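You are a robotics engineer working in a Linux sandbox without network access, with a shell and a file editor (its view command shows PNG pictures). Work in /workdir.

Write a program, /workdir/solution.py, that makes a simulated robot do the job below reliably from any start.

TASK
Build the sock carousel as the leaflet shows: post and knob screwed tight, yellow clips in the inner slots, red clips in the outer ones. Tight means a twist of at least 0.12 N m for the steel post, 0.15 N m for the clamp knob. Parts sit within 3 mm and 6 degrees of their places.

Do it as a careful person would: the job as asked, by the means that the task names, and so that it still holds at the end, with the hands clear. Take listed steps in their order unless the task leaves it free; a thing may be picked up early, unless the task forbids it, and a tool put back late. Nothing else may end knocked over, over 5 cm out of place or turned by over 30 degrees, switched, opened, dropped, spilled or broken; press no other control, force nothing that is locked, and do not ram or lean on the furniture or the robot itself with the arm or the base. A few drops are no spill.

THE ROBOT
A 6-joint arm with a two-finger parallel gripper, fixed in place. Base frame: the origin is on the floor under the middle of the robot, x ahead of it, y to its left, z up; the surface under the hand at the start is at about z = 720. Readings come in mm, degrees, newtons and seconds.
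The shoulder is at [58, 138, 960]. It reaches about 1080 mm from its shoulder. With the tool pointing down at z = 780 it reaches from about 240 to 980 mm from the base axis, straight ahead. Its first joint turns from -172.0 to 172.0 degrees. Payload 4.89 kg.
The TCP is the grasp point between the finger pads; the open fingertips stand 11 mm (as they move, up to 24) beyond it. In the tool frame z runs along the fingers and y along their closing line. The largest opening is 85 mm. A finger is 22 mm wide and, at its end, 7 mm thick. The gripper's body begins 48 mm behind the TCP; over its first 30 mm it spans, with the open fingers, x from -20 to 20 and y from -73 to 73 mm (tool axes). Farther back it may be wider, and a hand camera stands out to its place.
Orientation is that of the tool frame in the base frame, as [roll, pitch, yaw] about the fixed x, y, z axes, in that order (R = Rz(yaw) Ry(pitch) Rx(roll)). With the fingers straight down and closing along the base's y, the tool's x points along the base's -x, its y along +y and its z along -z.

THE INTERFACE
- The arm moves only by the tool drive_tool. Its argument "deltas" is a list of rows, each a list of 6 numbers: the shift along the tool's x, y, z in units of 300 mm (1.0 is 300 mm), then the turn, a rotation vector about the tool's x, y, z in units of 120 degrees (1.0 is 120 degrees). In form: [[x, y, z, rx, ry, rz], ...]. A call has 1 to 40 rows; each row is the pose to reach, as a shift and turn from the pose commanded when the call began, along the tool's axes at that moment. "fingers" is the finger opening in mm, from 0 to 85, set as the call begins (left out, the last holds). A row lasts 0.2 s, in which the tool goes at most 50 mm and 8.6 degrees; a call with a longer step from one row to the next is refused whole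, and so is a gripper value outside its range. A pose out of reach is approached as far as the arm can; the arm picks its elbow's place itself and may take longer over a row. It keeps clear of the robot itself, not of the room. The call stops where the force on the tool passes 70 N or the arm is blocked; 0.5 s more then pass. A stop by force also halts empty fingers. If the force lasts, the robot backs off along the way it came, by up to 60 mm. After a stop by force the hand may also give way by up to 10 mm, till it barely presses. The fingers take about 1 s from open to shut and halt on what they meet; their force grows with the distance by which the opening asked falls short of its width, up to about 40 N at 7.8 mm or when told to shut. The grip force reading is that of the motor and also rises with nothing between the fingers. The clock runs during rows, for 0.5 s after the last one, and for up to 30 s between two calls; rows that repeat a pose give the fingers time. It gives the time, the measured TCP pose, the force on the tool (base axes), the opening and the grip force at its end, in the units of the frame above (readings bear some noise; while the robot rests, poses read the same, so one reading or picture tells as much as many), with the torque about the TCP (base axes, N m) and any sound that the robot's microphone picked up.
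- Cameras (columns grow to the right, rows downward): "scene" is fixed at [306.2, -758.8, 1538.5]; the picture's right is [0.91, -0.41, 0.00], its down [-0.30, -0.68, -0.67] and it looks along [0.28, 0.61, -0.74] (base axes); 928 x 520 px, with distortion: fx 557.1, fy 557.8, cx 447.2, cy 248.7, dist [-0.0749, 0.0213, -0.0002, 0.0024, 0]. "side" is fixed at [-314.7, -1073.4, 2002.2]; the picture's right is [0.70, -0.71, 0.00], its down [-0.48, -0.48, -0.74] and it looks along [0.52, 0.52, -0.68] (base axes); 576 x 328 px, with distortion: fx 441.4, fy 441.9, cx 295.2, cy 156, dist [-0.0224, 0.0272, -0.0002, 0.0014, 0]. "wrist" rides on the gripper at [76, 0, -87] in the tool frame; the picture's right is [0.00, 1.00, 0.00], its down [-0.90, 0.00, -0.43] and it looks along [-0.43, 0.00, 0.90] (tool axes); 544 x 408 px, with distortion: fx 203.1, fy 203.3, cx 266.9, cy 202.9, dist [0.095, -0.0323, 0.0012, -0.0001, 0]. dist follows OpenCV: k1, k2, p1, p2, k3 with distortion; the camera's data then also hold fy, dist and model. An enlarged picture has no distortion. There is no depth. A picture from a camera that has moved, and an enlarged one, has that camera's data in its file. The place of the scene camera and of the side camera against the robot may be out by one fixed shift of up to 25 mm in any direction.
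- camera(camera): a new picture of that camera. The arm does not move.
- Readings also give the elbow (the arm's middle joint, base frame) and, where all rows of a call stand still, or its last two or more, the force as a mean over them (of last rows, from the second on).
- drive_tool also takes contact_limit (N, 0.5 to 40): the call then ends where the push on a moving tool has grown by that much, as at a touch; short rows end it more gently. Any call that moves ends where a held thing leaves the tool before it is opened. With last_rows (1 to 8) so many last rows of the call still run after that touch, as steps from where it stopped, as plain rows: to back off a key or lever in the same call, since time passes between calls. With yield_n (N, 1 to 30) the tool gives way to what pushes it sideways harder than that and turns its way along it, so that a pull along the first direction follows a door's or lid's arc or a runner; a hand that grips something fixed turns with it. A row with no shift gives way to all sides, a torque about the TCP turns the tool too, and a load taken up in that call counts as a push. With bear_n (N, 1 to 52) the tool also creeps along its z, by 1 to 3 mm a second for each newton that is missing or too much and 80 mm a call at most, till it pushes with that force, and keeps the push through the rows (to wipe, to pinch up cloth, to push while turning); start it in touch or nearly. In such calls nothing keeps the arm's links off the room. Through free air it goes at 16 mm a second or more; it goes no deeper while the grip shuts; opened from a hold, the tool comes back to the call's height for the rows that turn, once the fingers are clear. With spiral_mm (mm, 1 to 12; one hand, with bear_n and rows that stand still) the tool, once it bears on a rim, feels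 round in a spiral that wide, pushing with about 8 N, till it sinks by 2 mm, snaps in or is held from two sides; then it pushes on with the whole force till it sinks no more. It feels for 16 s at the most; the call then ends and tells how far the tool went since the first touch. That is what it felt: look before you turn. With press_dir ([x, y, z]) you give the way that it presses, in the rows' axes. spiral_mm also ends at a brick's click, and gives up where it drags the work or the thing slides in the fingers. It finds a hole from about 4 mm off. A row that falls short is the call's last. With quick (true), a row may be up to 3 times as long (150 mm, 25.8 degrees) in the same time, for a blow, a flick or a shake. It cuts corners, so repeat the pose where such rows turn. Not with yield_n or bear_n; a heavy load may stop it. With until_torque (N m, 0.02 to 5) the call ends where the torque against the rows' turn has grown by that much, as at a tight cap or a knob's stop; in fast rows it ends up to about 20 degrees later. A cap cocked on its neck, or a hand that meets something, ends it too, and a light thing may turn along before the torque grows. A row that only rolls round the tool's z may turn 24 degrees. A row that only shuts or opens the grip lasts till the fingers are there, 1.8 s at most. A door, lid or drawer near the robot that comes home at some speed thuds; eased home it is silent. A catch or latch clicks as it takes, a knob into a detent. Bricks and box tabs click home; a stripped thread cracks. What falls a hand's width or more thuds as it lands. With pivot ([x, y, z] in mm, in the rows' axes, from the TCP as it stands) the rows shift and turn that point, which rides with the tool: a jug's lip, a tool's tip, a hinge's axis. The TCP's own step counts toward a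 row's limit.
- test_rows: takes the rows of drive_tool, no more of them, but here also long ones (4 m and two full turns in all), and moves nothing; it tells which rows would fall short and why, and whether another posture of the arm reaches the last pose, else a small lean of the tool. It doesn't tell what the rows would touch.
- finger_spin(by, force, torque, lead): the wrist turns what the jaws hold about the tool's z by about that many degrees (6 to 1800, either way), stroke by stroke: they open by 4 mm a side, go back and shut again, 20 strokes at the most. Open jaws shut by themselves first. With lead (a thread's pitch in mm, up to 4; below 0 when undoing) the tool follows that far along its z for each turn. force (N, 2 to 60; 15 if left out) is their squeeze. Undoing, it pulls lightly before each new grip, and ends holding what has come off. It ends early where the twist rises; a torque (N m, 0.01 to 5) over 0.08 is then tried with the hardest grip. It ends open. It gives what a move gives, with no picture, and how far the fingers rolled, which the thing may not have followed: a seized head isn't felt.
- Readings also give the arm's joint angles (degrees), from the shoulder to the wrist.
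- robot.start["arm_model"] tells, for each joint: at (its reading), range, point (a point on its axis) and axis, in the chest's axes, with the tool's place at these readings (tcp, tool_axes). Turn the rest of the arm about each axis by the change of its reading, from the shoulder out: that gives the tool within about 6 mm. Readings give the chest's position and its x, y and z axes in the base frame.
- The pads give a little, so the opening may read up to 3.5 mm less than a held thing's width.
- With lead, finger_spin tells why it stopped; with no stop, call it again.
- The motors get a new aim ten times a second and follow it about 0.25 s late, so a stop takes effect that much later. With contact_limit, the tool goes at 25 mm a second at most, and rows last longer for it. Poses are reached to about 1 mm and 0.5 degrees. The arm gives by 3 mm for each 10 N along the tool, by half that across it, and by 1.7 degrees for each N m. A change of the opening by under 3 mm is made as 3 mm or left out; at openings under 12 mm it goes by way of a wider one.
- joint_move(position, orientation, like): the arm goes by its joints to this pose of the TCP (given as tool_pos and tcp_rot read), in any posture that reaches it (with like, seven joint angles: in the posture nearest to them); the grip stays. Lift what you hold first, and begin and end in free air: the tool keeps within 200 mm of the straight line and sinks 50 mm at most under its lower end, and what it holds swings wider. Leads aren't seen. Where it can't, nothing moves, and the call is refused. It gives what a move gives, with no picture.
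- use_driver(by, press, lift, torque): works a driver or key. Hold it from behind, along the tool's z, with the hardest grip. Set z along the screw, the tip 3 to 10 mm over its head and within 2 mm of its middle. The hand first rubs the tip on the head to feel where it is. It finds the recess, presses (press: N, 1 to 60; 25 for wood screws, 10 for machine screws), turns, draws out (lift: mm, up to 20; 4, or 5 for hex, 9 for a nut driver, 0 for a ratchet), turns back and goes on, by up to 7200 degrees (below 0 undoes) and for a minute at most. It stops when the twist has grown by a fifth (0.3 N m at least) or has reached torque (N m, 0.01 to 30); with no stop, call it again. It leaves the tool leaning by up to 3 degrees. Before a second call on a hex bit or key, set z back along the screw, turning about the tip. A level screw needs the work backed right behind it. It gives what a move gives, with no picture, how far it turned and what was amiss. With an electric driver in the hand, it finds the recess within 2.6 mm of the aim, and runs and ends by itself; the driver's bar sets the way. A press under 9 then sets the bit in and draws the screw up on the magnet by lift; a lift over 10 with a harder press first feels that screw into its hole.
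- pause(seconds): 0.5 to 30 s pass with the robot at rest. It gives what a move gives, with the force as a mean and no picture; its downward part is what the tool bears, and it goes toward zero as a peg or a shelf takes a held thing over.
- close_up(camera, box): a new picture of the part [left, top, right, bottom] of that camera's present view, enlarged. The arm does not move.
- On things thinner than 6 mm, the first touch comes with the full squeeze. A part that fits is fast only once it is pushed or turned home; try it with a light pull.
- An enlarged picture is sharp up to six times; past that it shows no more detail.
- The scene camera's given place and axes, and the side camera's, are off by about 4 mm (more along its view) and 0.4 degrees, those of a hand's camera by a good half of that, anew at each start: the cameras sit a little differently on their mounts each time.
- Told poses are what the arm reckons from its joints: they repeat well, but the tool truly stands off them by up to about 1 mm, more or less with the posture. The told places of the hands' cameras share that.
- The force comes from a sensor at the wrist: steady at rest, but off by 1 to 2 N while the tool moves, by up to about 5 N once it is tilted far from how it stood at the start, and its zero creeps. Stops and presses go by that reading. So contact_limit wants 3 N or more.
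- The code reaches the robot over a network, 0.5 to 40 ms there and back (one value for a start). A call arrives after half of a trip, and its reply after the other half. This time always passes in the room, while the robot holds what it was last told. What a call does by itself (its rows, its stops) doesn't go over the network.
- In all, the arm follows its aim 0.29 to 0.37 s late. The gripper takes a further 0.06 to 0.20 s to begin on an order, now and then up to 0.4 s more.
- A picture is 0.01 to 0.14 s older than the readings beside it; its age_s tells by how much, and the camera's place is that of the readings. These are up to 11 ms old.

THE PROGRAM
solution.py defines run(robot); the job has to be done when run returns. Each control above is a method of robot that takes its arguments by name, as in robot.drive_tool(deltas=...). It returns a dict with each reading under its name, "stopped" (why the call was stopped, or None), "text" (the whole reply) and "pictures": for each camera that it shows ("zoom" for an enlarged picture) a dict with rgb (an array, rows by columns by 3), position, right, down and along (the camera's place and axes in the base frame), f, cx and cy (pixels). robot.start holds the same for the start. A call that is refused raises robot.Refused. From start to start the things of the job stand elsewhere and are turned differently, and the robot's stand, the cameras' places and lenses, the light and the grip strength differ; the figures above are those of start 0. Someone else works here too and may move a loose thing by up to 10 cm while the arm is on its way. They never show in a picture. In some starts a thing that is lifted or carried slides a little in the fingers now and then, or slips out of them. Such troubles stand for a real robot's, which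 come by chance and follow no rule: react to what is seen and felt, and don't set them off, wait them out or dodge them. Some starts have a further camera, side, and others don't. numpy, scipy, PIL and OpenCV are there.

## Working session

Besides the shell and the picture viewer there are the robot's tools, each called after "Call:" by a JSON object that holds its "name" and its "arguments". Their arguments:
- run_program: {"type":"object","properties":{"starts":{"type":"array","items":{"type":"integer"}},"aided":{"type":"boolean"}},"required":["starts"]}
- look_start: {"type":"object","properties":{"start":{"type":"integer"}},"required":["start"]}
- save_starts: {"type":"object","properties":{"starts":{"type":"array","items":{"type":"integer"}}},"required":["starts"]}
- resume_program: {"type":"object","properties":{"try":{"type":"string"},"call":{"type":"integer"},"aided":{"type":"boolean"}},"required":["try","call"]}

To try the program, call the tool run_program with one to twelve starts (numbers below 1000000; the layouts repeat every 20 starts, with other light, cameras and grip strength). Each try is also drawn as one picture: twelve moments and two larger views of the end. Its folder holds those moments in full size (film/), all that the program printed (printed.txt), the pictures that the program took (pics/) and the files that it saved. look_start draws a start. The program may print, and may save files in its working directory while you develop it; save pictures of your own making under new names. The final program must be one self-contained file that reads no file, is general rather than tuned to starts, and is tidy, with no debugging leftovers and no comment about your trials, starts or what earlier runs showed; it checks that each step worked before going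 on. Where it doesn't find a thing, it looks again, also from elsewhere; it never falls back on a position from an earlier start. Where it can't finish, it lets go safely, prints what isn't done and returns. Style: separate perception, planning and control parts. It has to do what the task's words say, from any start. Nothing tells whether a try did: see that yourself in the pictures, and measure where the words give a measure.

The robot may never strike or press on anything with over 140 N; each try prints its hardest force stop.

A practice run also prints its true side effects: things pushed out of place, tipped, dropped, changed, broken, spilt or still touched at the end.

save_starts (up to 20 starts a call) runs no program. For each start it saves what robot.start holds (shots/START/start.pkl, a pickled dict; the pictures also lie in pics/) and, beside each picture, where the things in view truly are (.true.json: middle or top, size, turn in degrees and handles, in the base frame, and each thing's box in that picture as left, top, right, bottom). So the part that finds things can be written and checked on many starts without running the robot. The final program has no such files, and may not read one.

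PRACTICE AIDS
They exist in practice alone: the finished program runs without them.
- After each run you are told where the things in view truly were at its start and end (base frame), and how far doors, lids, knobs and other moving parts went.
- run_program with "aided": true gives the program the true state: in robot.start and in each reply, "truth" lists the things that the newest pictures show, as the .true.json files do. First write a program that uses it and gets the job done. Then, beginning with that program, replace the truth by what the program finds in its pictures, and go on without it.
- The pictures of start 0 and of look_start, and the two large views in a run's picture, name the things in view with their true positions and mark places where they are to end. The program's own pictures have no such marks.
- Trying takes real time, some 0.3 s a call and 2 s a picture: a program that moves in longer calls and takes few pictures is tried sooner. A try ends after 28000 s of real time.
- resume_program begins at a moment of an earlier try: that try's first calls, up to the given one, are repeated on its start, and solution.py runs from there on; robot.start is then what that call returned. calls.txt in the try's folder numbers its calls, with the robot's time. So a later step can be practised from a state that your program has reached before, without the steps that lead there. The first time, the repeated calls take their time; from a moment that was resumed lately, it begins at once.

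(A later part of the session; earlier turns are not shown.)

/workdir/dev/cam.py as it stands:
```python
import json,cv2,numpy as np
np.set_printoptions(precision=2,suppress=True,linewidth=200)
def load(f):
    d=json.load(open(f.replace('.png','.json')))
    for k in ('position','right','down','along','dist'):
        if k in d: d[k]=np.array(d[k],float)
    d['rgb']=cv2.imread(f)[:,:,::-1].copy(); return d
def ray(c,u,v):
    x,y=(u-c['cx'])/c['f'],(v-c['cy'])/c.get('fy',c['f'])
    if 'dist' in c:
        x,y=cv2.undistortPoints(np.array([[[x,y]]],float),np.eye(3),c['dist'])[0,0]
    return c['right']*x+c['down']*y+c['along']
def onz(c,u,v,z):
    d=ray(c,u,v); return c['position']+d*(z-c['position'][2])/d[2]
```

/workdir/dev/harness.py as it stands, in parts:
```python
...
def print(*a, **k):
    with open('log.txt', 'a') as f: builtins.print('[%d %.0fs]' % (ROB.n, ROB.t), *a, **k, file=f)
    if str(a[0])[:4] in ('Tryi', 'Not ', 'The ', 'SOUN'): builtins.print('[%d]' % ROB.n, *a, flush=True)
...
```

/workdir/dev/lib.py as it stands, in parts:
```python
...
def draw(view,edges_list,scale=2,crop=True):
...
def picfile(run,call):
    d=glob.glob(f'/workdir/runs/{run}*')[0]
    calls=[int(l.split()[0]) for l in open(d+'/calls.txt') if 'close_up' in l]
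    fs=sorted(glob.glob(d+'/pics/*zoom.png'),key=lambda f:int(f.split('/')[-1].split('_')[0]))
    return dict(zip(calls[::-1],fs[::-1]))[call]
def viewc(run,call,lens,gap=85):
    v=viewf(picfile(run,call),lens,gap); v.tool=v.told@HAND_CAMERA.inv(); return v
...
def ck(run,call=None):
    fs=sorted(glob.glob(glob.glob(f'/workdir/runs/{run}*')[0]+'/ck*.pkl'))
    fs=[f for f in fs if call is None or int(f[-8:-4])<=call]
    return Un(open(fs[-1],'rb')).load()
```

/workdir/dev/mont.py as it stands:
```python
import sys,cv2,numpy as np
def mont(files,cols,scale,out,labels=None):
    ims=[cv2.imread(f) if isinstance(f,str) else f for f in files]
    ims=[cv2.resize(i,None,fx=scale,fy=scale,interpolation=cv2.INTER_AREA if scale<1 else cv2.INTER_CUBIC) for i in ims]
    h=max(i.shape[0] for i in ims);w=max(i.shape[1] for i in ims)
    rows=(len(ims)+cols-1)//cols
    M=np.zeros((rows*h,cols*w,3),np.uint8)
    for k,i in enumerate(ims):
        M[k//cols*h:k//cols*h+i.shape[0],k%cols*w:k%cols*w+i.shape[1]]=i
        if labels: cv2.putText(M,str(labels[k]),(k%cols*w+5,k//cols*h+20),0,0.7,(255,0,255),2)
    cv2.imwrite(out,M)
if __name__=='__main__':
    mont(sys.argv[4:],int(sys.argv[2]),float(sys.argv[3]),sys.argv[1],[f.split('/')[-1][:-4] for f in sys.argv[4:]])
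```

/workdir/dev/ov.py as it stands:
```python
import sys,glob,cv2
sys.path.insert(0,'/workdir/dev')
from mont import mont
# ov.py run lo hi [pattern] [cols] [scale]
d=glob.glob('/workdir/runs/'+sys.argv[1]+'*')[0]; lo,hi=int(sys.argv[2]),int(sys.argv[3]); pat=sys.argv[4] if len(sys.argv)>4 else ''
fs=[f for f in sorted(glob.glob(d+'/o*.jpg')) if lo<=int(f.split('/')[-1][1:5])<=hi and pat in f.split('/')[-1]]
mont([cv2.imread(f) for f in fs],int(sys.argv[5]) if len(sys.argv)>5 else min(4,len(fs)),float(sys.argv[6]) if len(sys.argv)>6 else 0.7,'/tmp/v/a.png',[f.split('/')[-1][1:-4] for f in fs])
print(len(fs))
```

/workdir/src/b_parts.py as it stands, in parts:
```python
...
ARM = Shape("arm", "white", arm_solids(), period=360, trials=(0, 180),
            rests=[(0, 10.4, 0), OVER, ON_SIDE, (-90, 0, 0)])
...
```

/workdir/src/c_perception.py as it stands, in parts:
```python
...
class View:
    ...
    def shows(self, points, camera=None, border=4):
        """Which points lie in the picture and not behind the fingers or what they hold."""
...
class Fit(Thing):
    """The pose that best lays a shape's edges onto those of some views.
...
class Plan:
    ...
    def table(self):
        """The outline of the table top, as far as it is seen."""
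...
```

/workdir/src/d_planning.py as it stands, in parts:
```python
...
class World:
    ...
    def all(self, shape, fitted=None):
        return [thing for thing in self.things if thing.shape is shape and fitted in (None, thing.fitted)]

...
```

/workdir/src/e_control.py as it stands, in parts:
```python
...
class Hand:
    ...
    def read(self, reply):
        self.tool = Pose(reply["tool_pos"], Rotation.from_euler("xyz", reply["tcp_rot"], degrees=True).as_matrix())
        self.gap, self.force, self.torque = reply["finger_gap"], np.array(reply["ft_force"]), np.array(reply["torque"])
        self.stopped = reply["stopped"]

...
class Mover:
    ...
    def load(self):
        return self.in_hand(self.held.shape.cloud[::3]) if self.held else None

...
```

```bash
cd /workdir && head -50 runs/015_start2/log.txt | cut -c1-200; python3 dev/ov.py 015_start2 0 60 "" 5 0.65
```

```text
[0 0s] STEP find the parts
[12 17s]    stock True {'leaflet': 1, 'tray': 1, 'rack': 2, 'stand': 1, 'post': 1, 'hub': 1, 'arm': 5, 'cover': 1, 'knob': 1, 'yellow clip': 5, 'red clip': 5} 9.8s corr [0. 0. 0.] [0. 0. 0.]
[18 41s]    calibrate hub sup 0.97 n1357 moved [ 0.99  3.35 -1.18  0.05 -0.11 -0.05] tries 1
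[18 41s]    stock True {'leaflet': 1, 'tray': 1, 'rack': 2, 'stand': 1, 'post': 1, 'hub': 1, 'arm': 5, 'cover': 1, 'knob': 1, 'yellow clip': 5, 'red clip': 5} 9.2s corr [ 2.12 -0.53 -3.21] [0.01 0.12 
[18 41s] STEP fit the post
[20 54s]    sight_handle foot sup 0.03 n170 moved [ 0.08 -0.13 -0.04 -0.    0.   -0.  ] tries 2
[20 54s] Trying again, since the foot is not where it was.
[32 73s]    stock True {'leaflet': 1, 'tray': 1, 'rack': 2, 'stand': 1, 'post': 1, 'hub': 1, 'arm': 5, 'cover': 1, 'knob': 1, 'yellow clip': 5, 'red clip': 5} 9.3s corr [ 2.12 -0.53 -3.21] [0.01 0.12 
[34 86s]    sight_handle foot sup 0.98 n171 moved [-0.84  0.45  1.45  0.01 -0.07  0.  ] tries 1
[35 90s]    move err [0.   0.39 0.28] F [ 0.1 -0.3 -0.1] gap 22.0
[37 95s] carry [  0.2   0.4 -16.1] 7.6 40.6773002690054 [-110.    543.99    0.  ]
[39 108s] carry [ -0.8  -0.1 -15.5] 7.6
[40 112s]    stop: stopped in row 22: the
[40 112s]    move err [ 0.5   0.41 10.  ] F [ -0.3  -0.5 -13.8] gap 7.6
[44 117s]    route post [ 754.1 -557.7  723.8] yaw -0.0 tilt 0.1 cost 0.9 at [ -2.   2. 162.] lean 15/15 j6 -3/0 open 22  0.1s
[46 124s]    sight post's top sup 0.95 n150 moved [-0.99  0.18  0.54  0.12 -0.1   0.  ] tries 1
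[47 128s]    move err [-0.38 -0.23  0.59] F [0.4 0.  0. ] gap 23.2
[51 138s]    aim post sup 0.33 n72 moved [-0.96  0.09 -1.08  0.01  0.05 -0.  ] tries 1
[51 138s]    aim foot sup 0.98 n125 moved [-0.28 -0.23  0.55  0.02 -0.03 -0.  ] tries 1
[53 141s]    stop: stopped in row 4: the 
[53 141s]    move err [-0.18 -0.36 18.43] F [ 0.6 -0.5  1.3] gap 7.2
[55 159s]    SPIRAL [-0.3 -1.6 -1.2] [-1.2 -1.5  6.4] time_s: 158.7 tool_pos: [477.4, 386.6, 920.1] tcp_rot: [180.0, 15.4, -148.6] ft_force: [-1.2, -1.5, 6.4] mean force: [-1.17, -1.54, 7.05] torque: 
[58 161s]    aim post sup 0.26 n71 moved [-0.58  0.15 -0.35 -0.11 -0.21  0.  ] tries 1
[58 161s]    aim foot sup 0.98 n122 moved [-0.16  0.35  0.2   0.01  0.    0.  ] tries 1
[60 164s]    stop: stopped in row 4: the 
[60 164s]    move err [-0.12  0.29 17.43] F [ 0.4 -0.4  0.4] gap 7.2
[62 182s]    SPIRAL [ 1.5  1.3 -0.6] [-1.6 -2.1  7.4] time_s: 182.2 tool_pos: [479.0, 390.5, 919.7] tcp_rot: [179.8, 15.3, -151.1] ft_force: [-1.6, -2.1, 7.4] mean force: [-1.16, -1.74, 7.16] torque: 
[65 185s]    aim post sup 0.29 n73 moved [-0.44  0.18 -0.53  0.07  0.23 -0.  ] tries 1
[65 185s]    aim foot sup 0.98 n122 moved [-0.01 -0.02  0.23  0.01 -0.01  0.  ] tries 1
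[67 188s]    stop: stopped in row 4: the 
[67 188s]    move err [ 0.39  0.22 17.33] F [ 0.3 -1.1  1.2] gap 7.2
[69 206s]    SPIRAL [-0.6 -1.8 -1.2] [-2.1 -1.8  7.8] time_s: 205.6 tool_pos: [477.5, 387.3, 919.0] tcp_rot: [-179.9, 15.3, -148.5] ft_force: [-2.1, -1.8, 7.8] mean force: [-1.21, -1.52, 7.08] torque:
[72 208s]    aim post sup 0.24 n71 moved [-0.25  0.11 -0.32  0.06 -0.06 -0.  ] tries 1
[72 208s]    aim foot sup 0.98 n123 moved [ 0.14 -0.02  0.12  0.    0.   -0.  ] tries 1
[74 211s]    stop: stopped in row 4: the 
[74 211s]    move err [ 0.35  0.34 16.03] F [-0.2 -1.7  0.7] gap 7.2
[76 229s]    SPIRAL [ 1.  -2.  -1.1] [-2.4 -1.8  7.3] time_s: 229.1 tool_pos: [479.0, 387.2, 917.8] tcp_rot: [-179.8, 15.2, -148.2] ft_force: [-2.4, -1.8, 7.3] mean force: [-1.36, -1.67, 7.05] torque:
[77 230s] Trying again, since the post does not go in.
[81 239s]    stop: stopped in row 3: the 
[81 239s]    move err [ 0.12 -0.13 16.99] F [0.  0.  0.7] gap 7.2
[96 264s]    stock False {'leaflet': 1, 'tray': 1, 'rack': 2, 'stand': 1, 'hub': 1, 'arm': 5, 'cover': 1, 'knob': 1, 'yellow clip': 5, 'red clip': 5} 8.3s corr [ 2.12 -0.53 -3.21] [0.01 0.12 0.03]
[96 264s]    stock True {'leaflet': 1, 'tray': 1, 'rack': 2, 'stand': 1, 'post': 1, 'hub': 1, 'arm': 5, 'cover': 1, 'knob': 1, 'yellow clip': 5, 'red clip': 5} 14.2s corr [ 2.12 -0.53 -3.21] [0.01 0.1
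[96 264s]    route post [ 702.6 -120.4  729.9] yaw 159.7 tilt 90.0 None 0.1s
[96 264s] Trying again, since no post can be picked up.
[108 304s]    stock False {'leaflet': 1, 'tray': 1, 'rack': 2, 'stand': 1, 'hub': 1, 'arm': 5, 'cover': 1, 'knob': 1, 'yellow clip': 5, 'red clip': 5} 9.0s corr [ 2.12 -0.53 -3.21] [0.01 0.12 0.03]
[108 304s]    stock True {'leaflet': 1, 'tray': 1, 'rack': 2, 'stand': 1, 'post': 1, 'hub': 1, 'arm': 5, 'cover': 1, 'knob': 1, 'yellow clip': 5, 'red clip': 5} 14.8s corr [ 2.12 -0.53 -3.21] [0.01 0.
[108 304s]    route post [ 700.7 -119.2  729.9] yaw 158.6 tilt 90.0 None 0.1s
[108 304s] Trying again, since no post can be picked up.
[120 345s]    stock False {'leaflet': 1, 'tray': 1, 'rack': 2, 'stand': 1, 'hub': 1, 'arm': 5, 'cover': 1, 'knob': 1, 'yellow clip': 5, 'red clip': 5} 9.0s corr [ 2.12 -0.53 -3.21] [0.01 0.12 0.03]
[120 345s]    stock True {'leaflet': 1, 'tray': 1, 'rack': 2, 'stand': 1, 'post': 1, 'hub': 1, 'arm': 5, 'cover': 1, 'knob': 1, 'yellow clip': 5, 'red clip': 5} 15.2s corr [ 2.12 -0.53 -3.21] [0.01 0.
6
```

View /tmp/v/a.png

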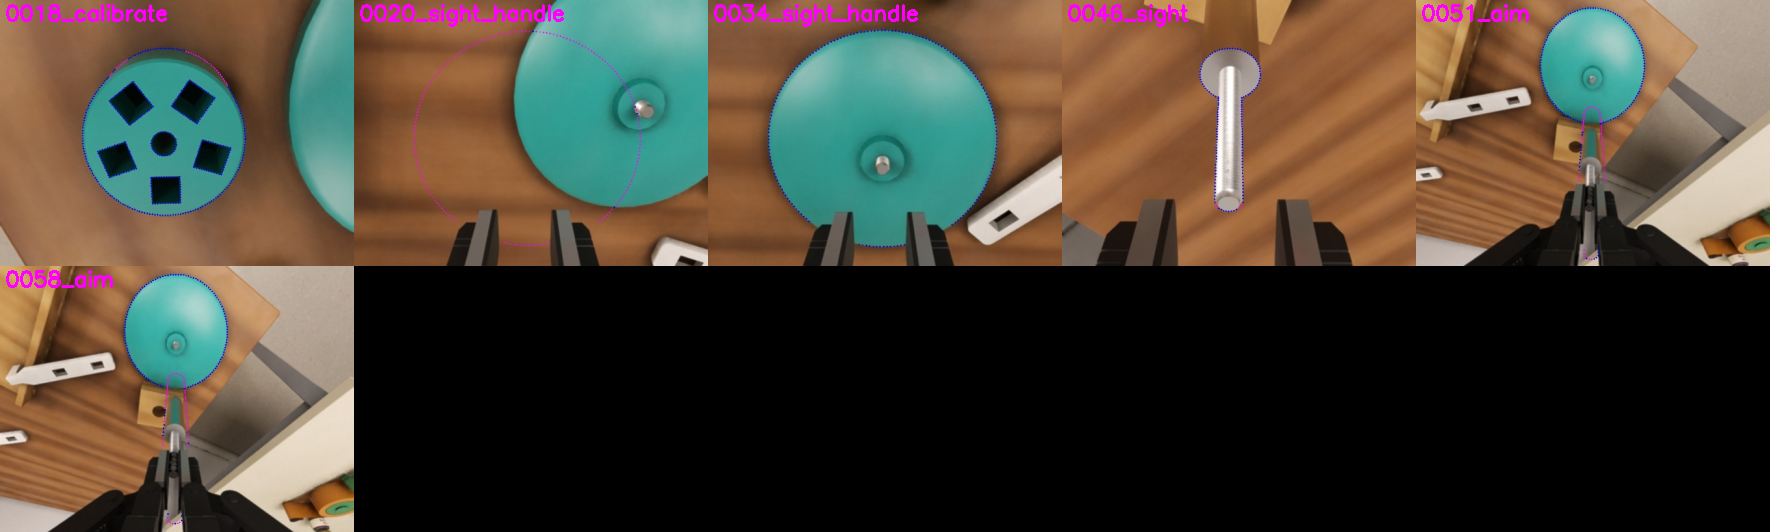

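```bash
cd /workdir && python3 - <<'E'
exec(open('dev/lib.py').read())
a=cv2.imread(picfile('015_start2',51)); b=cv2.imread('runs/015_start2/o0051_aim.jpg'); c=cv2.imread(picfile('010_start17',27))
mont([a[60:,150:400],b[60:,150:400],c[60:,150:400]],3,2.2,'/tmp/v/a.png')
E
ls runs/015_start2/film
```

```text
00_0s.png
01_11s.png
02_41s.png
03_61s.png
04_73s.png
05_103s.png
06_124s.png
07_182s.png
08_229s.png
09_255s.png
10_372s.png
11_412s.png
```

View /tmp/v/a.png

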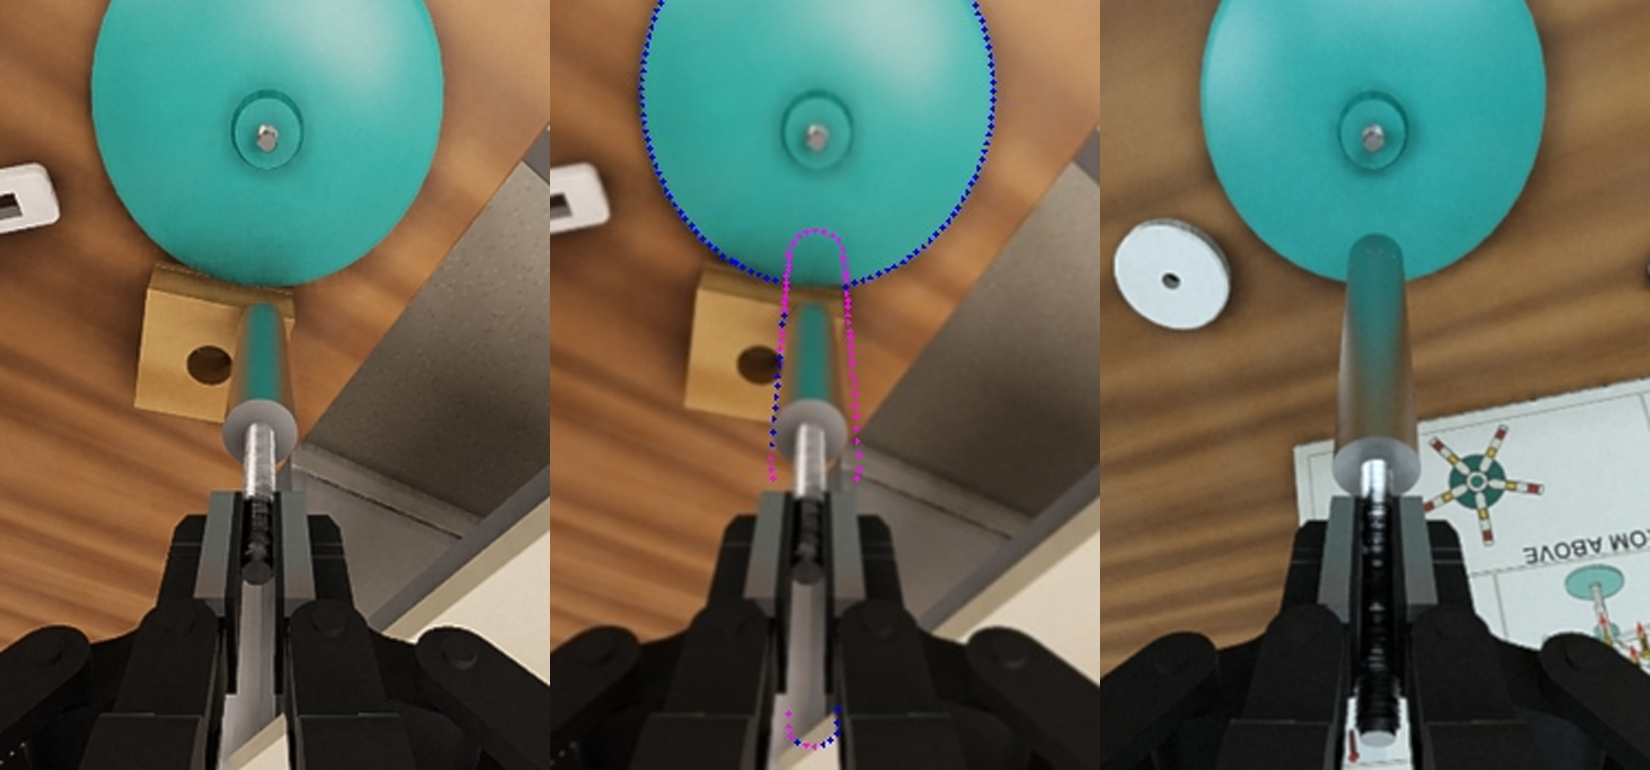

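View /workdir/runs/015_start2/film.png

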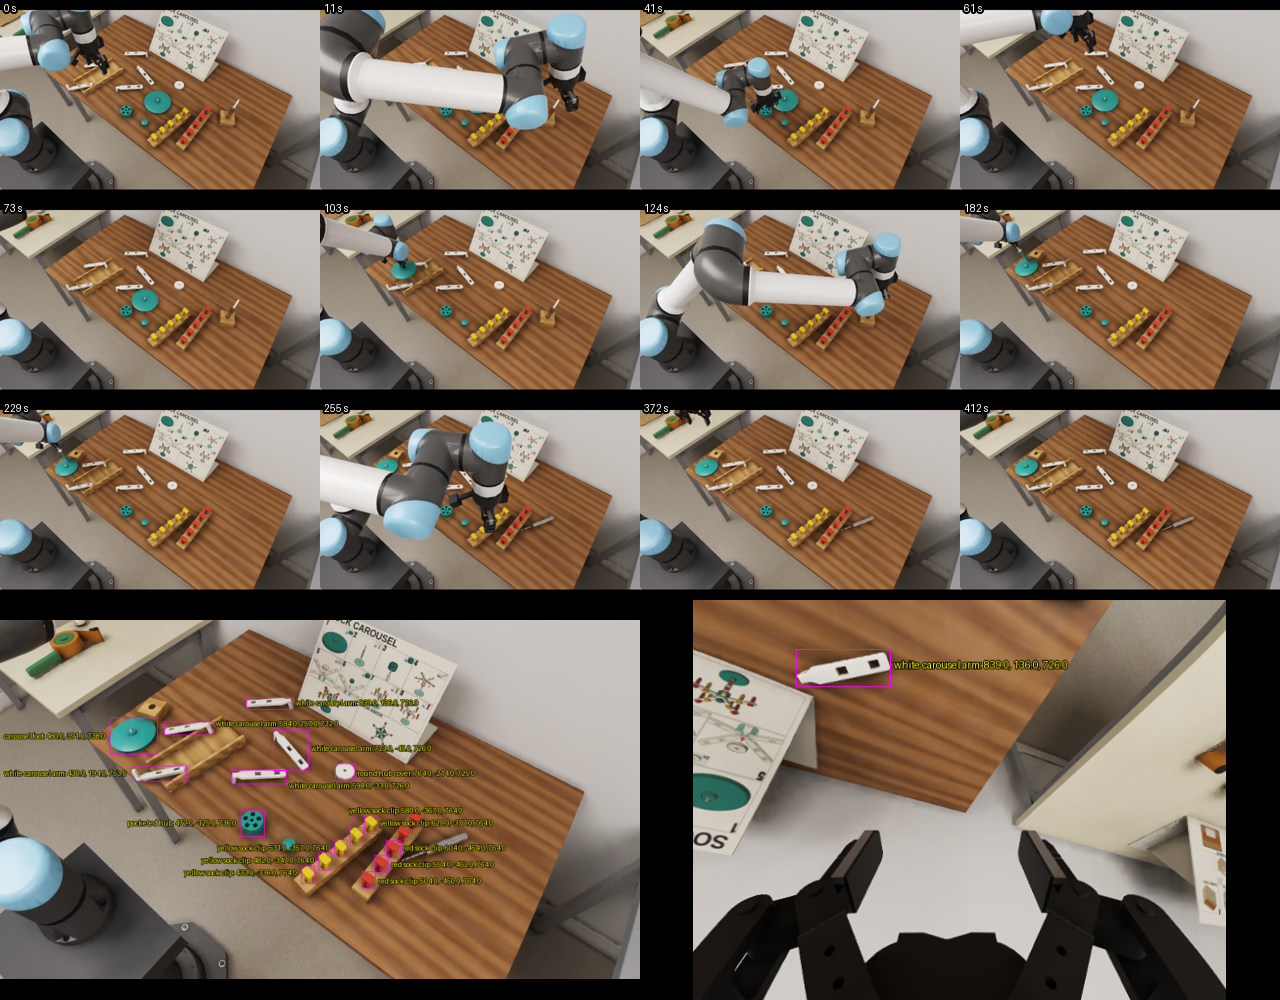

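```bash
cd /workdir && awk -F'[[ ]' '($2>=139 && $2<=172)||($2>=255 && $2<=282)' runs/015_start0/log.txt | cut -c1-230 | grep -v stock; python3 dev/ov.py 015_start0 255 290 "" 4 0.7
```

```text
[140 288s]    confirm arm sup 0.98 n319 moved [ 0.82  0.85  0.01 -0.03  2.1  -0.22] tries 1
[140 288s] STEP fit the arm
[140 288s]    route arm [602.5 243.2 771.9] yaw 106.7 tilt 15.9 cost 2.7 at [31.  0. 16.] lean 11/5 j6 -88/-144 open 38  0.1s
[143 299s]    sight arm sup 0.98 n344 moved [-0.91 -0.92 -4.75  2.14 -1.93  0.47] tries 1
[144 303s]    move err [-0.15 -0.2   0.26] F [ 0.2  0.  -0.3] gap 38.9
[147 308s]    stop: stopped in row 8: the held thing left the tool; the commanded pose is now the measured one
[147 308s] SOUND heard: thud
[148 309s] Trying again, since the arm has left the fingers.
[160 328s]    route arm [613.6 120.5 764.5] yaw 124.9 tilt 12.9 cost 5.4 at [70.  0. 11.] lean 13/1 j6 -114/-140 open 38  0.2s
[162 340s]    sight arm sup 0.96 n366 moved [ 0.33  2.35  3.31  4.22 -0.58 -0.41] tries 1
[163 344s]    move err [ 0.34 -0.08  0.18] F [-0.2 -0.2 -0.3] gap 38.4
[167 349s]    aim arm sup 0.95 n227 moved [-0.03  0.36  0.97  0.05 -0.84 -0.13] tries 1
[167 349s]    aim hub sup 0.90 n67 moved [-0.5  -0.38 -0.15  0.14 -0.18 -0.5 ] tries 1
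[169 353s]    stop: stopped in row 9: the 
[169 353s]    move err [-0.27  0.08  2.16] F [ 0.2 -0.1 -0.8] gap 23.9
[171 354s]    seated arm sup 0.96 n243 moved [ 0.05  0.04  0.28  0.01 -0.33 -0.02] tries 1
[257 534s]    aim yellow clip sup 0.81 n82 moved [-0.31  0.57 -0.23 -0.25  0.01 -0.  ] tries 1
[257 534s]    aim arm sup 0.99 n269 moved [ 0.47 -1.15  0.48  0.11 -0.58  1.56] tries 1
[259 540s]    stop: stopped in row 17: the
[259 540s]    move err [ 0.63 -0.37  1.37] F [ 0.2 -0.7  0.9] gap 18.1
[261 541s]    seated yellow clip sup 0.40 n73 moved [-1.91  0.38  3.48  0.47 -3.52  0.11] tries 8
[261 541s] Trying again, since the yellow clip is not seen in the fingers.
[275 568s]    aim yellow clip sup 0.78 n81 moved [-0.12  0.09  0.1  -0.03 -0.8  -0.04] tries 1
[275 568s]    aim arm sup 0.98 n269 moved [-0.01 -0.21  0.12 -0.11 -0.26 -3.05] tries 1
[277 573s]    move err [0.02 0.22 1.05] F [-0.1 -0.9  2.2] gap 18.1
[278 573s]    seated yellow clip sup 0.70 n20 moved [-0.99 -0.37  4.49  0.03 -0.59 -0.12] tries 8
[281 578s]    aim yellow clip sup 0.26 n44 moved [ 1.65  0.06 -0.34  0.08  1.9   0.03] tries 8
[281 578s] Trying again, since the yellow clip is not seen in the fingers.
[282 583s] Trying again, since the hand did not get there (None).
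5
```

View /tmp/v/a.png

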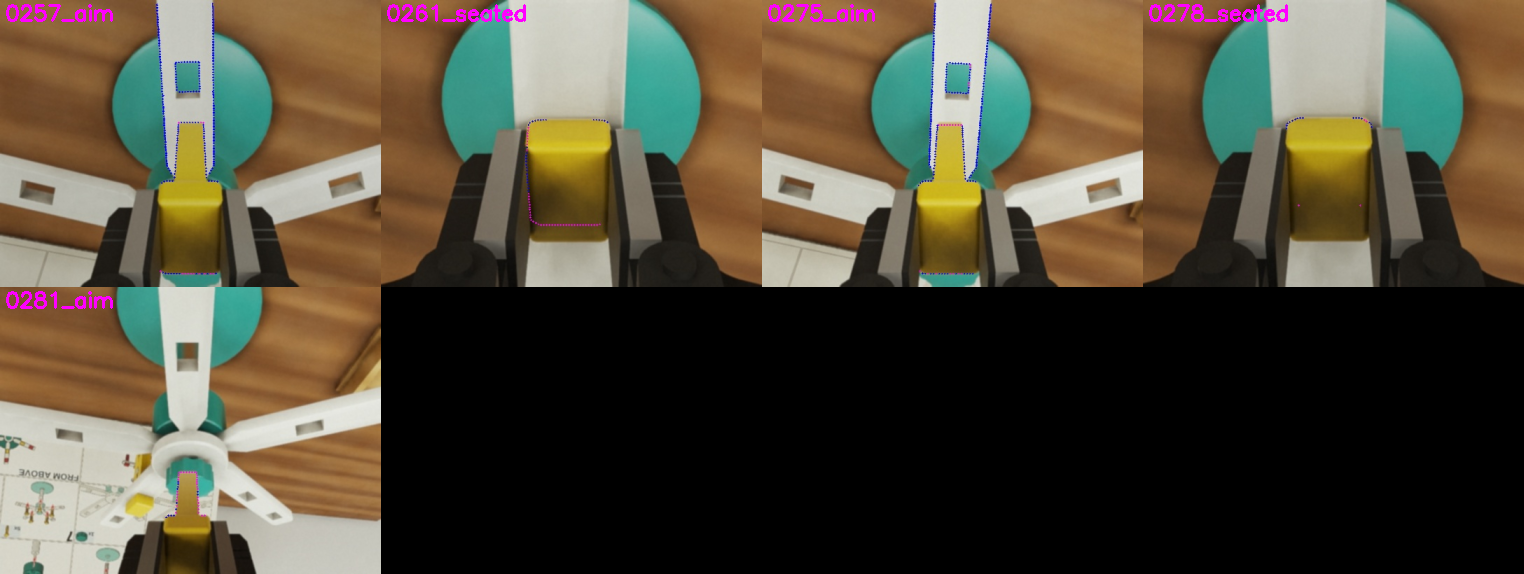

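```bash
cd /workdir && awk -F'[[ ]' '($2>=18 && $2<=28)||($2>=92 && $2<=135)||($2>=186 && $2<=220)' runs/015_start3/log.txt | cut -c1-170 | grep -v "stock\|stop:"; python3 dev/ov.py 015_start3 90 135 "" 5 0.6
```

```text
[20 42s]    calibrate hub sup 0.97 n1779 moved [-0.28  0.51 -0.48  0.03  0.    0.18] tries 1
[20 42s] STEP fit the post
[22 55s]    sight_handle foot sup 0.98 n168 moved [-0.35  0.55  0.96 -0.01 -0.05 -0.  ] tries 1
[23 59s]    move err [0.16 0.01 0.36] F [-0.4  0.1  0. ] gap 22.4
[25 62s] carry [  0.   -0.2 -16.8] 7.2 0 [39.16 98.31  0.  ]
[26 65s] carry [ -0.2  -0.8 -15.8] 7.2
[27 67s]    move err [-0.46 -0.01 10.  ] F [ -0.1   0.1 -13.9] gap 7.2
[92 204s]    move err [ 0.05 -0.06  2.71] F [-1.3 -2.1 -4.8] gap 24.0
[95 208s]    route arm [531.   75.5 724.7] yaw 73.6 tilt 90.1 cost 10.1 at [51.  0.  6.] lean 30/60 j6 64/32 open 38  0.0s
[97 213s]    sight arm sup 0.97 n300 moved [-1.53 -1.33 -0.44  0.39 -0.49  1.2 ] tries 1
[98 217s]    move err [ 0.13 -0.35 -0.2 ] F [-0.6  2.7  1.3] gap 38.8
[102 224s]    aim arm sup 0.75 n82 moved [-0.49  0.56 -0.25 -0.19  0.59  0.13] tries 8
[102 224s]    aim hub sup 0.73 n8 moved [ 0.38  0.37  0.04 -0.1   0.11  0.02] tries 1
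[102 224s] Trying again, since the hub is not where it was.
[116 258s]    aim arm sup 0.73 n77 moved [ 0.14 -0.16 -0.34  0.19 -0.18 -0.08] tries 8
[116 258s]    aim hub sup 0.75 n9 moved [ 0.28  0.5   0.07 -0.14  0.08  0.09] tries 1
[116 258s] Trying again, since the hub is not where it was.
[120 265s]    move err [-0.53  0.63  2.44] F [-0.7  2.9  1.7] gap 24.0
[135 288s]    route arm [790.  264.  774.6] yaw 117.6 tilt 17.3 cost 1.2 at [29.  0. 16.] lean 7/10 j6 -103/-0 open 38  0.1s
[187 404s]    move err [0.13 0.34 2.86] F [ 0.5 -0.6 -0.2] gap 24.0
[189 405s]    seated arm sup 0.97 n128 moved [-0.28 -0.19  0.65 -0.07 -0.34 -0.03] tries 1
[192 408s]    confirm arm sup 0.99 n303 moved [0.8  0.24 0.93 0.02 1.3  0.01] tries 1
[192 408s] STEP fit the arm
[192 408s]    route arm [580.7 246.9 763.7] yaw 102.1 tilt 2.4 cost 1.8 at [33.  0. 11.] lean 2/1 j6 -86/138 open 38  0.0s
[194 411s]    sight arm sup 0.98 n340 moved [-0.53 -0.4  -0.37  0.1  -0.55  0.29] tries 1
[195 414s]    move err [0.69 0.42 0.35] F [0.1 0.3 0. ] gap 38.8
[200 430s]    aim arm sup 0.95 n120 moved [ 1.22 -0.25  1.06 -0.15  0.55 -0.14] tries 1
[200 430s]    aim hub sup 0.97 n92 moved [ 0.03  0.43 -0.09 -0.17  0.03  0.03] tries 1
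[202 434s]    move err [ 0.57 -0.    2.2 ] F [-0.2 -0.5 -0.2] gap 24.0
[204 434s]    seated arm sup 0.94 n149 moved [ 0.19 -0.42 -0.37 -0.14  0.18  0.02] tries 1
[207 438s]    confirm arm sup 0.99 n320 moved [ 0.71  0.5   0.17 -0.68  1.89 -0.06] tries 1
[207 438s] STEP fit the arm
[207 438s]    route arm [1177.3 -562.6  726.8] yaw -93.1 tilt 175.1 None 0.0s
[209 444s]    sight_handle post's top sup 0.83 n44 moved [ 0.01 -0.5   0.18  0.02 -0.    0.  ] tries 1
[210 447s]    move err [-0.05  0.04 -0.27] F [0.4 0.4 0. ] gap 22.0
[212 450s] carry [  0.3  -0.4 -19.7] 7.6 0 [30.   30.15 -0.  ]
[213 452s] carry [  0.2  -0.3 -19. ] 7.6
[214 454s]    move err [-0.1  -0.35 11.  ] F [ -0.4  -0.5 -17.4] gap 7.6
[219 458s]    find_turn arms sup 0.92 n679 moved [-0.03 -0.16  1.83  0.11 -0.4   5.69] tries 1
[219 458s] Trying again, since no arm can be picked up.
3
```

View /tmp/v/a.png

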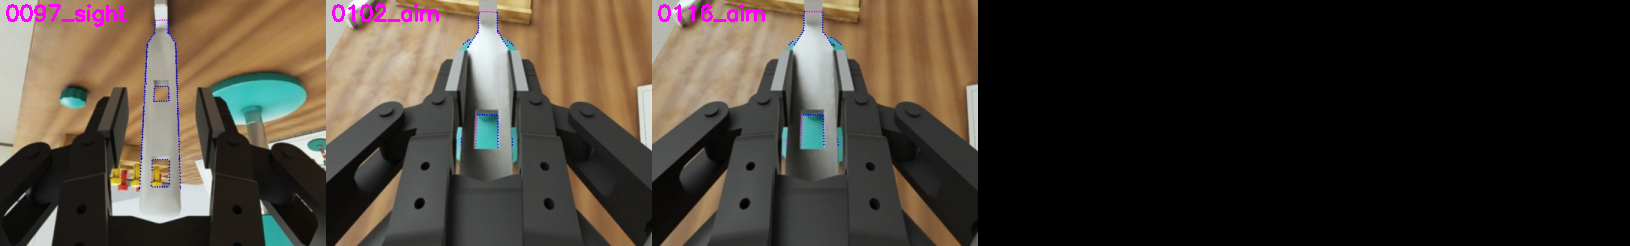

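```bash
cd /workdir && awk -F'[[ ]' '($2>=170 && $2<=180)||($2>=266 && $2<=286)' runs/015_start5/log.txt | cut -c1-170 | grep -v "stock\|stop:"; grep -h "route arm" runs/015_start3/log.txt | head -2| cut -c1-200; grep -h "tighten\|carry" runs/015_start*/log.txt | cut -c1-100; python3 - <<'E'
exec(open('dev/lib.py').read())
j=ck('015_start3',135); ims=[]
print(j.world.table.round().tolist()[::3])
th=[t for t in j.world.all(ARM,False) if t.pose.p[0]>1100][0]
for c in range(123,135):
    try: v=viewc('015_start3',c,j.hand.lens)
    except KeyError: continue
    if v.shows(th.pose(ARM.corners)).mean()>.5: f=Fit(ARM,th.pose,[v],(1,)*6,reach=2); print(f.support,f.seen); ims.append(draw(v,f.found,1,False))
ims+=[cv2.imread(picfile('015_start5',179)),cv2.imread('runs/015_start5/o0270_sight.jpg')]
mont(ims,4,.8,'/tmp/v/a.png')
E
```

```text
[170 378s]    sight_handle post's top sup 0.92 n45 moved [-0.18  0.46  0.09  0.    0.   -0.  ] tries 1
[171 381s]    move err [0.34 0.3  0.43] F [0.  0.3 0.4] gap 22.1
[173 384s] carry [ -0.5   0.4 -17.1] 7.1 0 [-14.62  90.03  -0.  ]
[174 387s] carry [ 1.9 -4.7  1.8] 7.6
[175 388s]    move err [ 2.22 -1.13 43.5 ] F [-0.4  0.2  1.2] gap 0.0
[179 392s] Trying again, since the foot is not where it was.
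[268 572s]    confirm yellow clip sup 0.97 n105 moved [-0.08  0.18 -0.55 -0.19  0.38  0.44] tries 1
[268 572s] STEP fit the yellow clip
[268 572s]    route yellow clip [ 732.2 -372.6  789.2] yaw -157.3 tilt 0.0 cost 1.3 at [ 0.  0. 26.] lean 0/1 j6 -62/52 open 32  0.2s
[270 575s]    sight yellow clip sup 0.57 n110 moved [ -3.67  -1.4   -0.83  -3.63  -5.78 -25.7 ] tries 2
[270 575s] Trying again, since the yellow clip is not where it was.
[83 182s]    route arm [827.6  98.8 745.7] yaw 167.4 tilt 169.9 cost 12.0 at [ 41.   0. -19.] lean 40/60 j6 11/19 open 38 VIA [531.   75.6 724.5] yaw -60.0 tilt 90.0 2.6s
[95 208s]    route arm [531.   75.5 724.7] yaw 73.6 tilt 90.1 cost 10.1 at [51.  0.  6.] lean 30/60 j6 64/32 open 38  0.0s
[23 60s] carry [  0.2  -0.3 -16.1] 7.6 0 [-26.98 142.85  -0.  ]
[24 64s] carry [  0.2  -0.5 -15.4] 7.6
[66 157s] tighten True 12.110382108749434 0.04 [ 0.02  0.03 -0.2 ]
[232 491s] tighten True 8.869309465727667 0.02 [ 0.1   0.09 -0.19]
[37 95s] carry [  0.2   0.4 -16.1] 7.6 40.6773002690054 [-110.    543.99    0.  ]
[39 108s] carry [ -0.8  -0.1 -15.5] 7.6
[25 62s] carry [  0.   -0.2 -16.8] 7.2 0 [39.16 98.31  0.  ]
[26 65s] carry [ -0.2  -0.8 -15.8] 7.2
[68 157s] tighten True 10.58427559206698 0.0 [-0.02  0.02 -0.24]
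[212 450s] carry [  0.3  -0.4 -19.7] 7.6 0 [30.   30.15 -0.  ]
[213 452s] carry [  0.2  -0.3 -19. ] 7.6
[236 494s] carry [  0.4   0.5 -20. ] 7.6 0 [-28.64  29.88  -0.  ]
[237 496s] carry [  0.8   0.3 -19.2] 7.6
[260 537s] carry [  0.3   0.2 -19.7] 7.6 0 [ 18.33 -30.5   -0.  ]
[261 539s] carry [  0.    0.4 -19.3] 7.2
[284 580s] carry [  0.6   0.3 -20.3] 7.6 0 [-29.26  29.6   -0.  ]
[285 582s] carry [  0.4  -0.3 -19.8] 7.6
[308 622s] carry [  0.4   0.2 -19.3] 7.6 0 [ 15.75 -31.51  -0.  ]
[309 624s] carry [  0.4   0.8 -19.6] 7.2
[332 666s] carry [ -0.8   0.1 -19.8] 7.6 0 [30.44 31.02 -0.  ]
[333 667s] carry [  0.1   0.3 -19.2] 7.2
[37 118s] carry [ -0.2   0.2 -15.8] 7.6 0 [-111.92   89.89   -0.  ]
[38 122s] carry [  0.4  -0.7 -15.6] 7.6
[80 217s] tighten True 14.310914035297323 0.01 [ 0.03  0.02 -0.21]
[173 384s] carry [ -0.5   0.4 -17.1] 7.1 0 [-14.62  90.03  -0.  ]
[174 387s] carry [ 1.9 -4.7  1.8] 7.6
[249 541s] tighten True 3.5146611078519214 0.01 [-0.02  0.06 -0.13]
[[1175.0, 530.0], [772.0, 550.0], [435.0, 530.0], [482.0, -728.0], [618.0, -748.0], [1028.0, -748.0], [1172.0, -692.0]]
0.719289425110466 51
```

View /tmp/v/a.png

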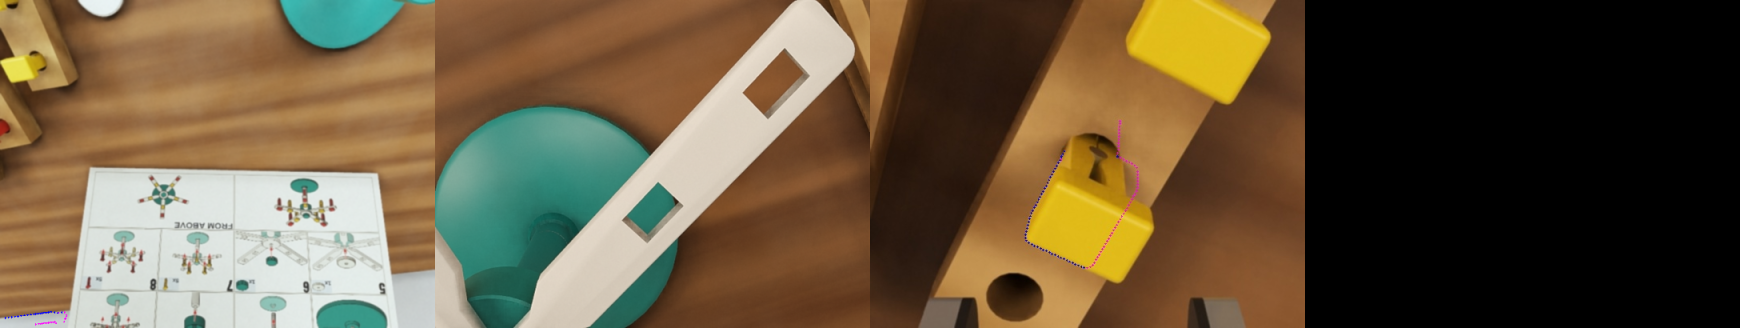

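```bash
cd /workdir && awk -F'[[ ]' '($2>=172 && $2<=176)||($2>=236 && $2<=256)' runs/015_start5/log.txt | cut -c1-200 | grep -v "stock"; python3 - <<'E'
import json,glob
import numpy as np
for k in range(20):
    t=json.load(open(glob.glob(f'/workdir/shots/{k}/pics/*scene.true.json')[0])); t=t if isinstance(t,list) else t.get('things',t)
    print(k,[round(x.get('tilt',-1)) for x in t if 'arm' in x['name']],end='; ')
E
```

```text
[173 384s] carry [ -0.5   0.4 -17.1] 7.1 0 [-14.62  90.03  -0.  ]
[174 387s] carry [ 1.9 -4.7  1.8] 7.6
[175 388s]    stop: stopped in row 4: the 
[175 388s]    move err [ 2.22 -1.13 43.5 ] F [-0.4  0.2  1.2] gap 0.0
[238 513s] stroke 4 323.8998846377939 [0.01 0.   0.03] [-0.9 -2.7  0.5] [792.5 -98.9 945.6] 3.196527438330122
[242 526s] stroke 5 324.84430243891455 [0.12 0.07 0.03] [-1.2 -2.7  0.8] [792.2 -99.  944.1] 2.068595832639403
[246 537s]    stop: stopped in row 22: the
[246 537s] stroke 6 233.58122183607887 [-0.01 -0.08 -0.19] [0.  2.3 1.3] [ 792.  -100.1  943.9] 1.2575499234864083
[249 541s]    stop: stopped in row 3: the 
[249 541s] tighten True 3.5146611078519214 0.01 [-0.02  0.06 -0.13]
[254 545s]    find_turn arms sup 0.84 n958 moved [ 0.38  0.27  0.34  1.56 -1.06 -2.37] tries 1
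[254 545s] STEP fit the yellow clip
[254 545s]    route yellow clip [ 791.7 -371.8  789.2] yaw 87.3 tilt 0.0 cost 1.7 at [ 0.  0. 26.] lean 0/1 j6 -124/-29 open 32  0.3s
[256 552s]    sight yellow clip sup 0.93 n121 moved [ 0.16  0.89  0.44 -0.01 -0.12 -1.74] tries 1
0 [10, 16, 10, 10, 14]; 1 [13, 1, 10, 0, 10]; 2 [162, 10, 10, 21, 10]; 3 [10, 2, 18, 10, 20]; 4 [10, 10, 0, 2, 10]; 5 [0, 0, 10, 17, 10]; 6 [2, 3, 2, 10, 10]; 7 [20, 0, 20, 10, 10]; 8 [1, 10, 14, 10, 10]; 9 [10, 10, 10, 10, 180]; 10 [10, 19, 10, 10, 10]; 11 [2, 0, 13, 10, 10]; 12 [10, 0, 10, 20, 16]; 13 [10, 10, 0, 13, 14]; 14 [10, 10, 10, 14, 10]; 15 [10, 176, 10, 10, 13]; 16 [10, 12, 1, 0, 10]; 17 [10, 0, 0, 2, 10]; 18 [10, 2, 10, 20, 10]; 19 [3, 10, 0, 0, 10]; 
```

```bash
cd /workdir && python3 - <<'E'
exec(open('dev/lib.py').read())
ims=[]
for c in range(85,97):
    try: ims.append(cv2.imread(picfile('015_start2',c)))
    except KeyError: pass
mont(ims[2:4]+[cv2.imread(glob.glob('runs/015_start3/o008[4-6]_sight.jpg')[0])],3,1.1,'/tmp/v/a.png')
E
```

```text
(no output)
```

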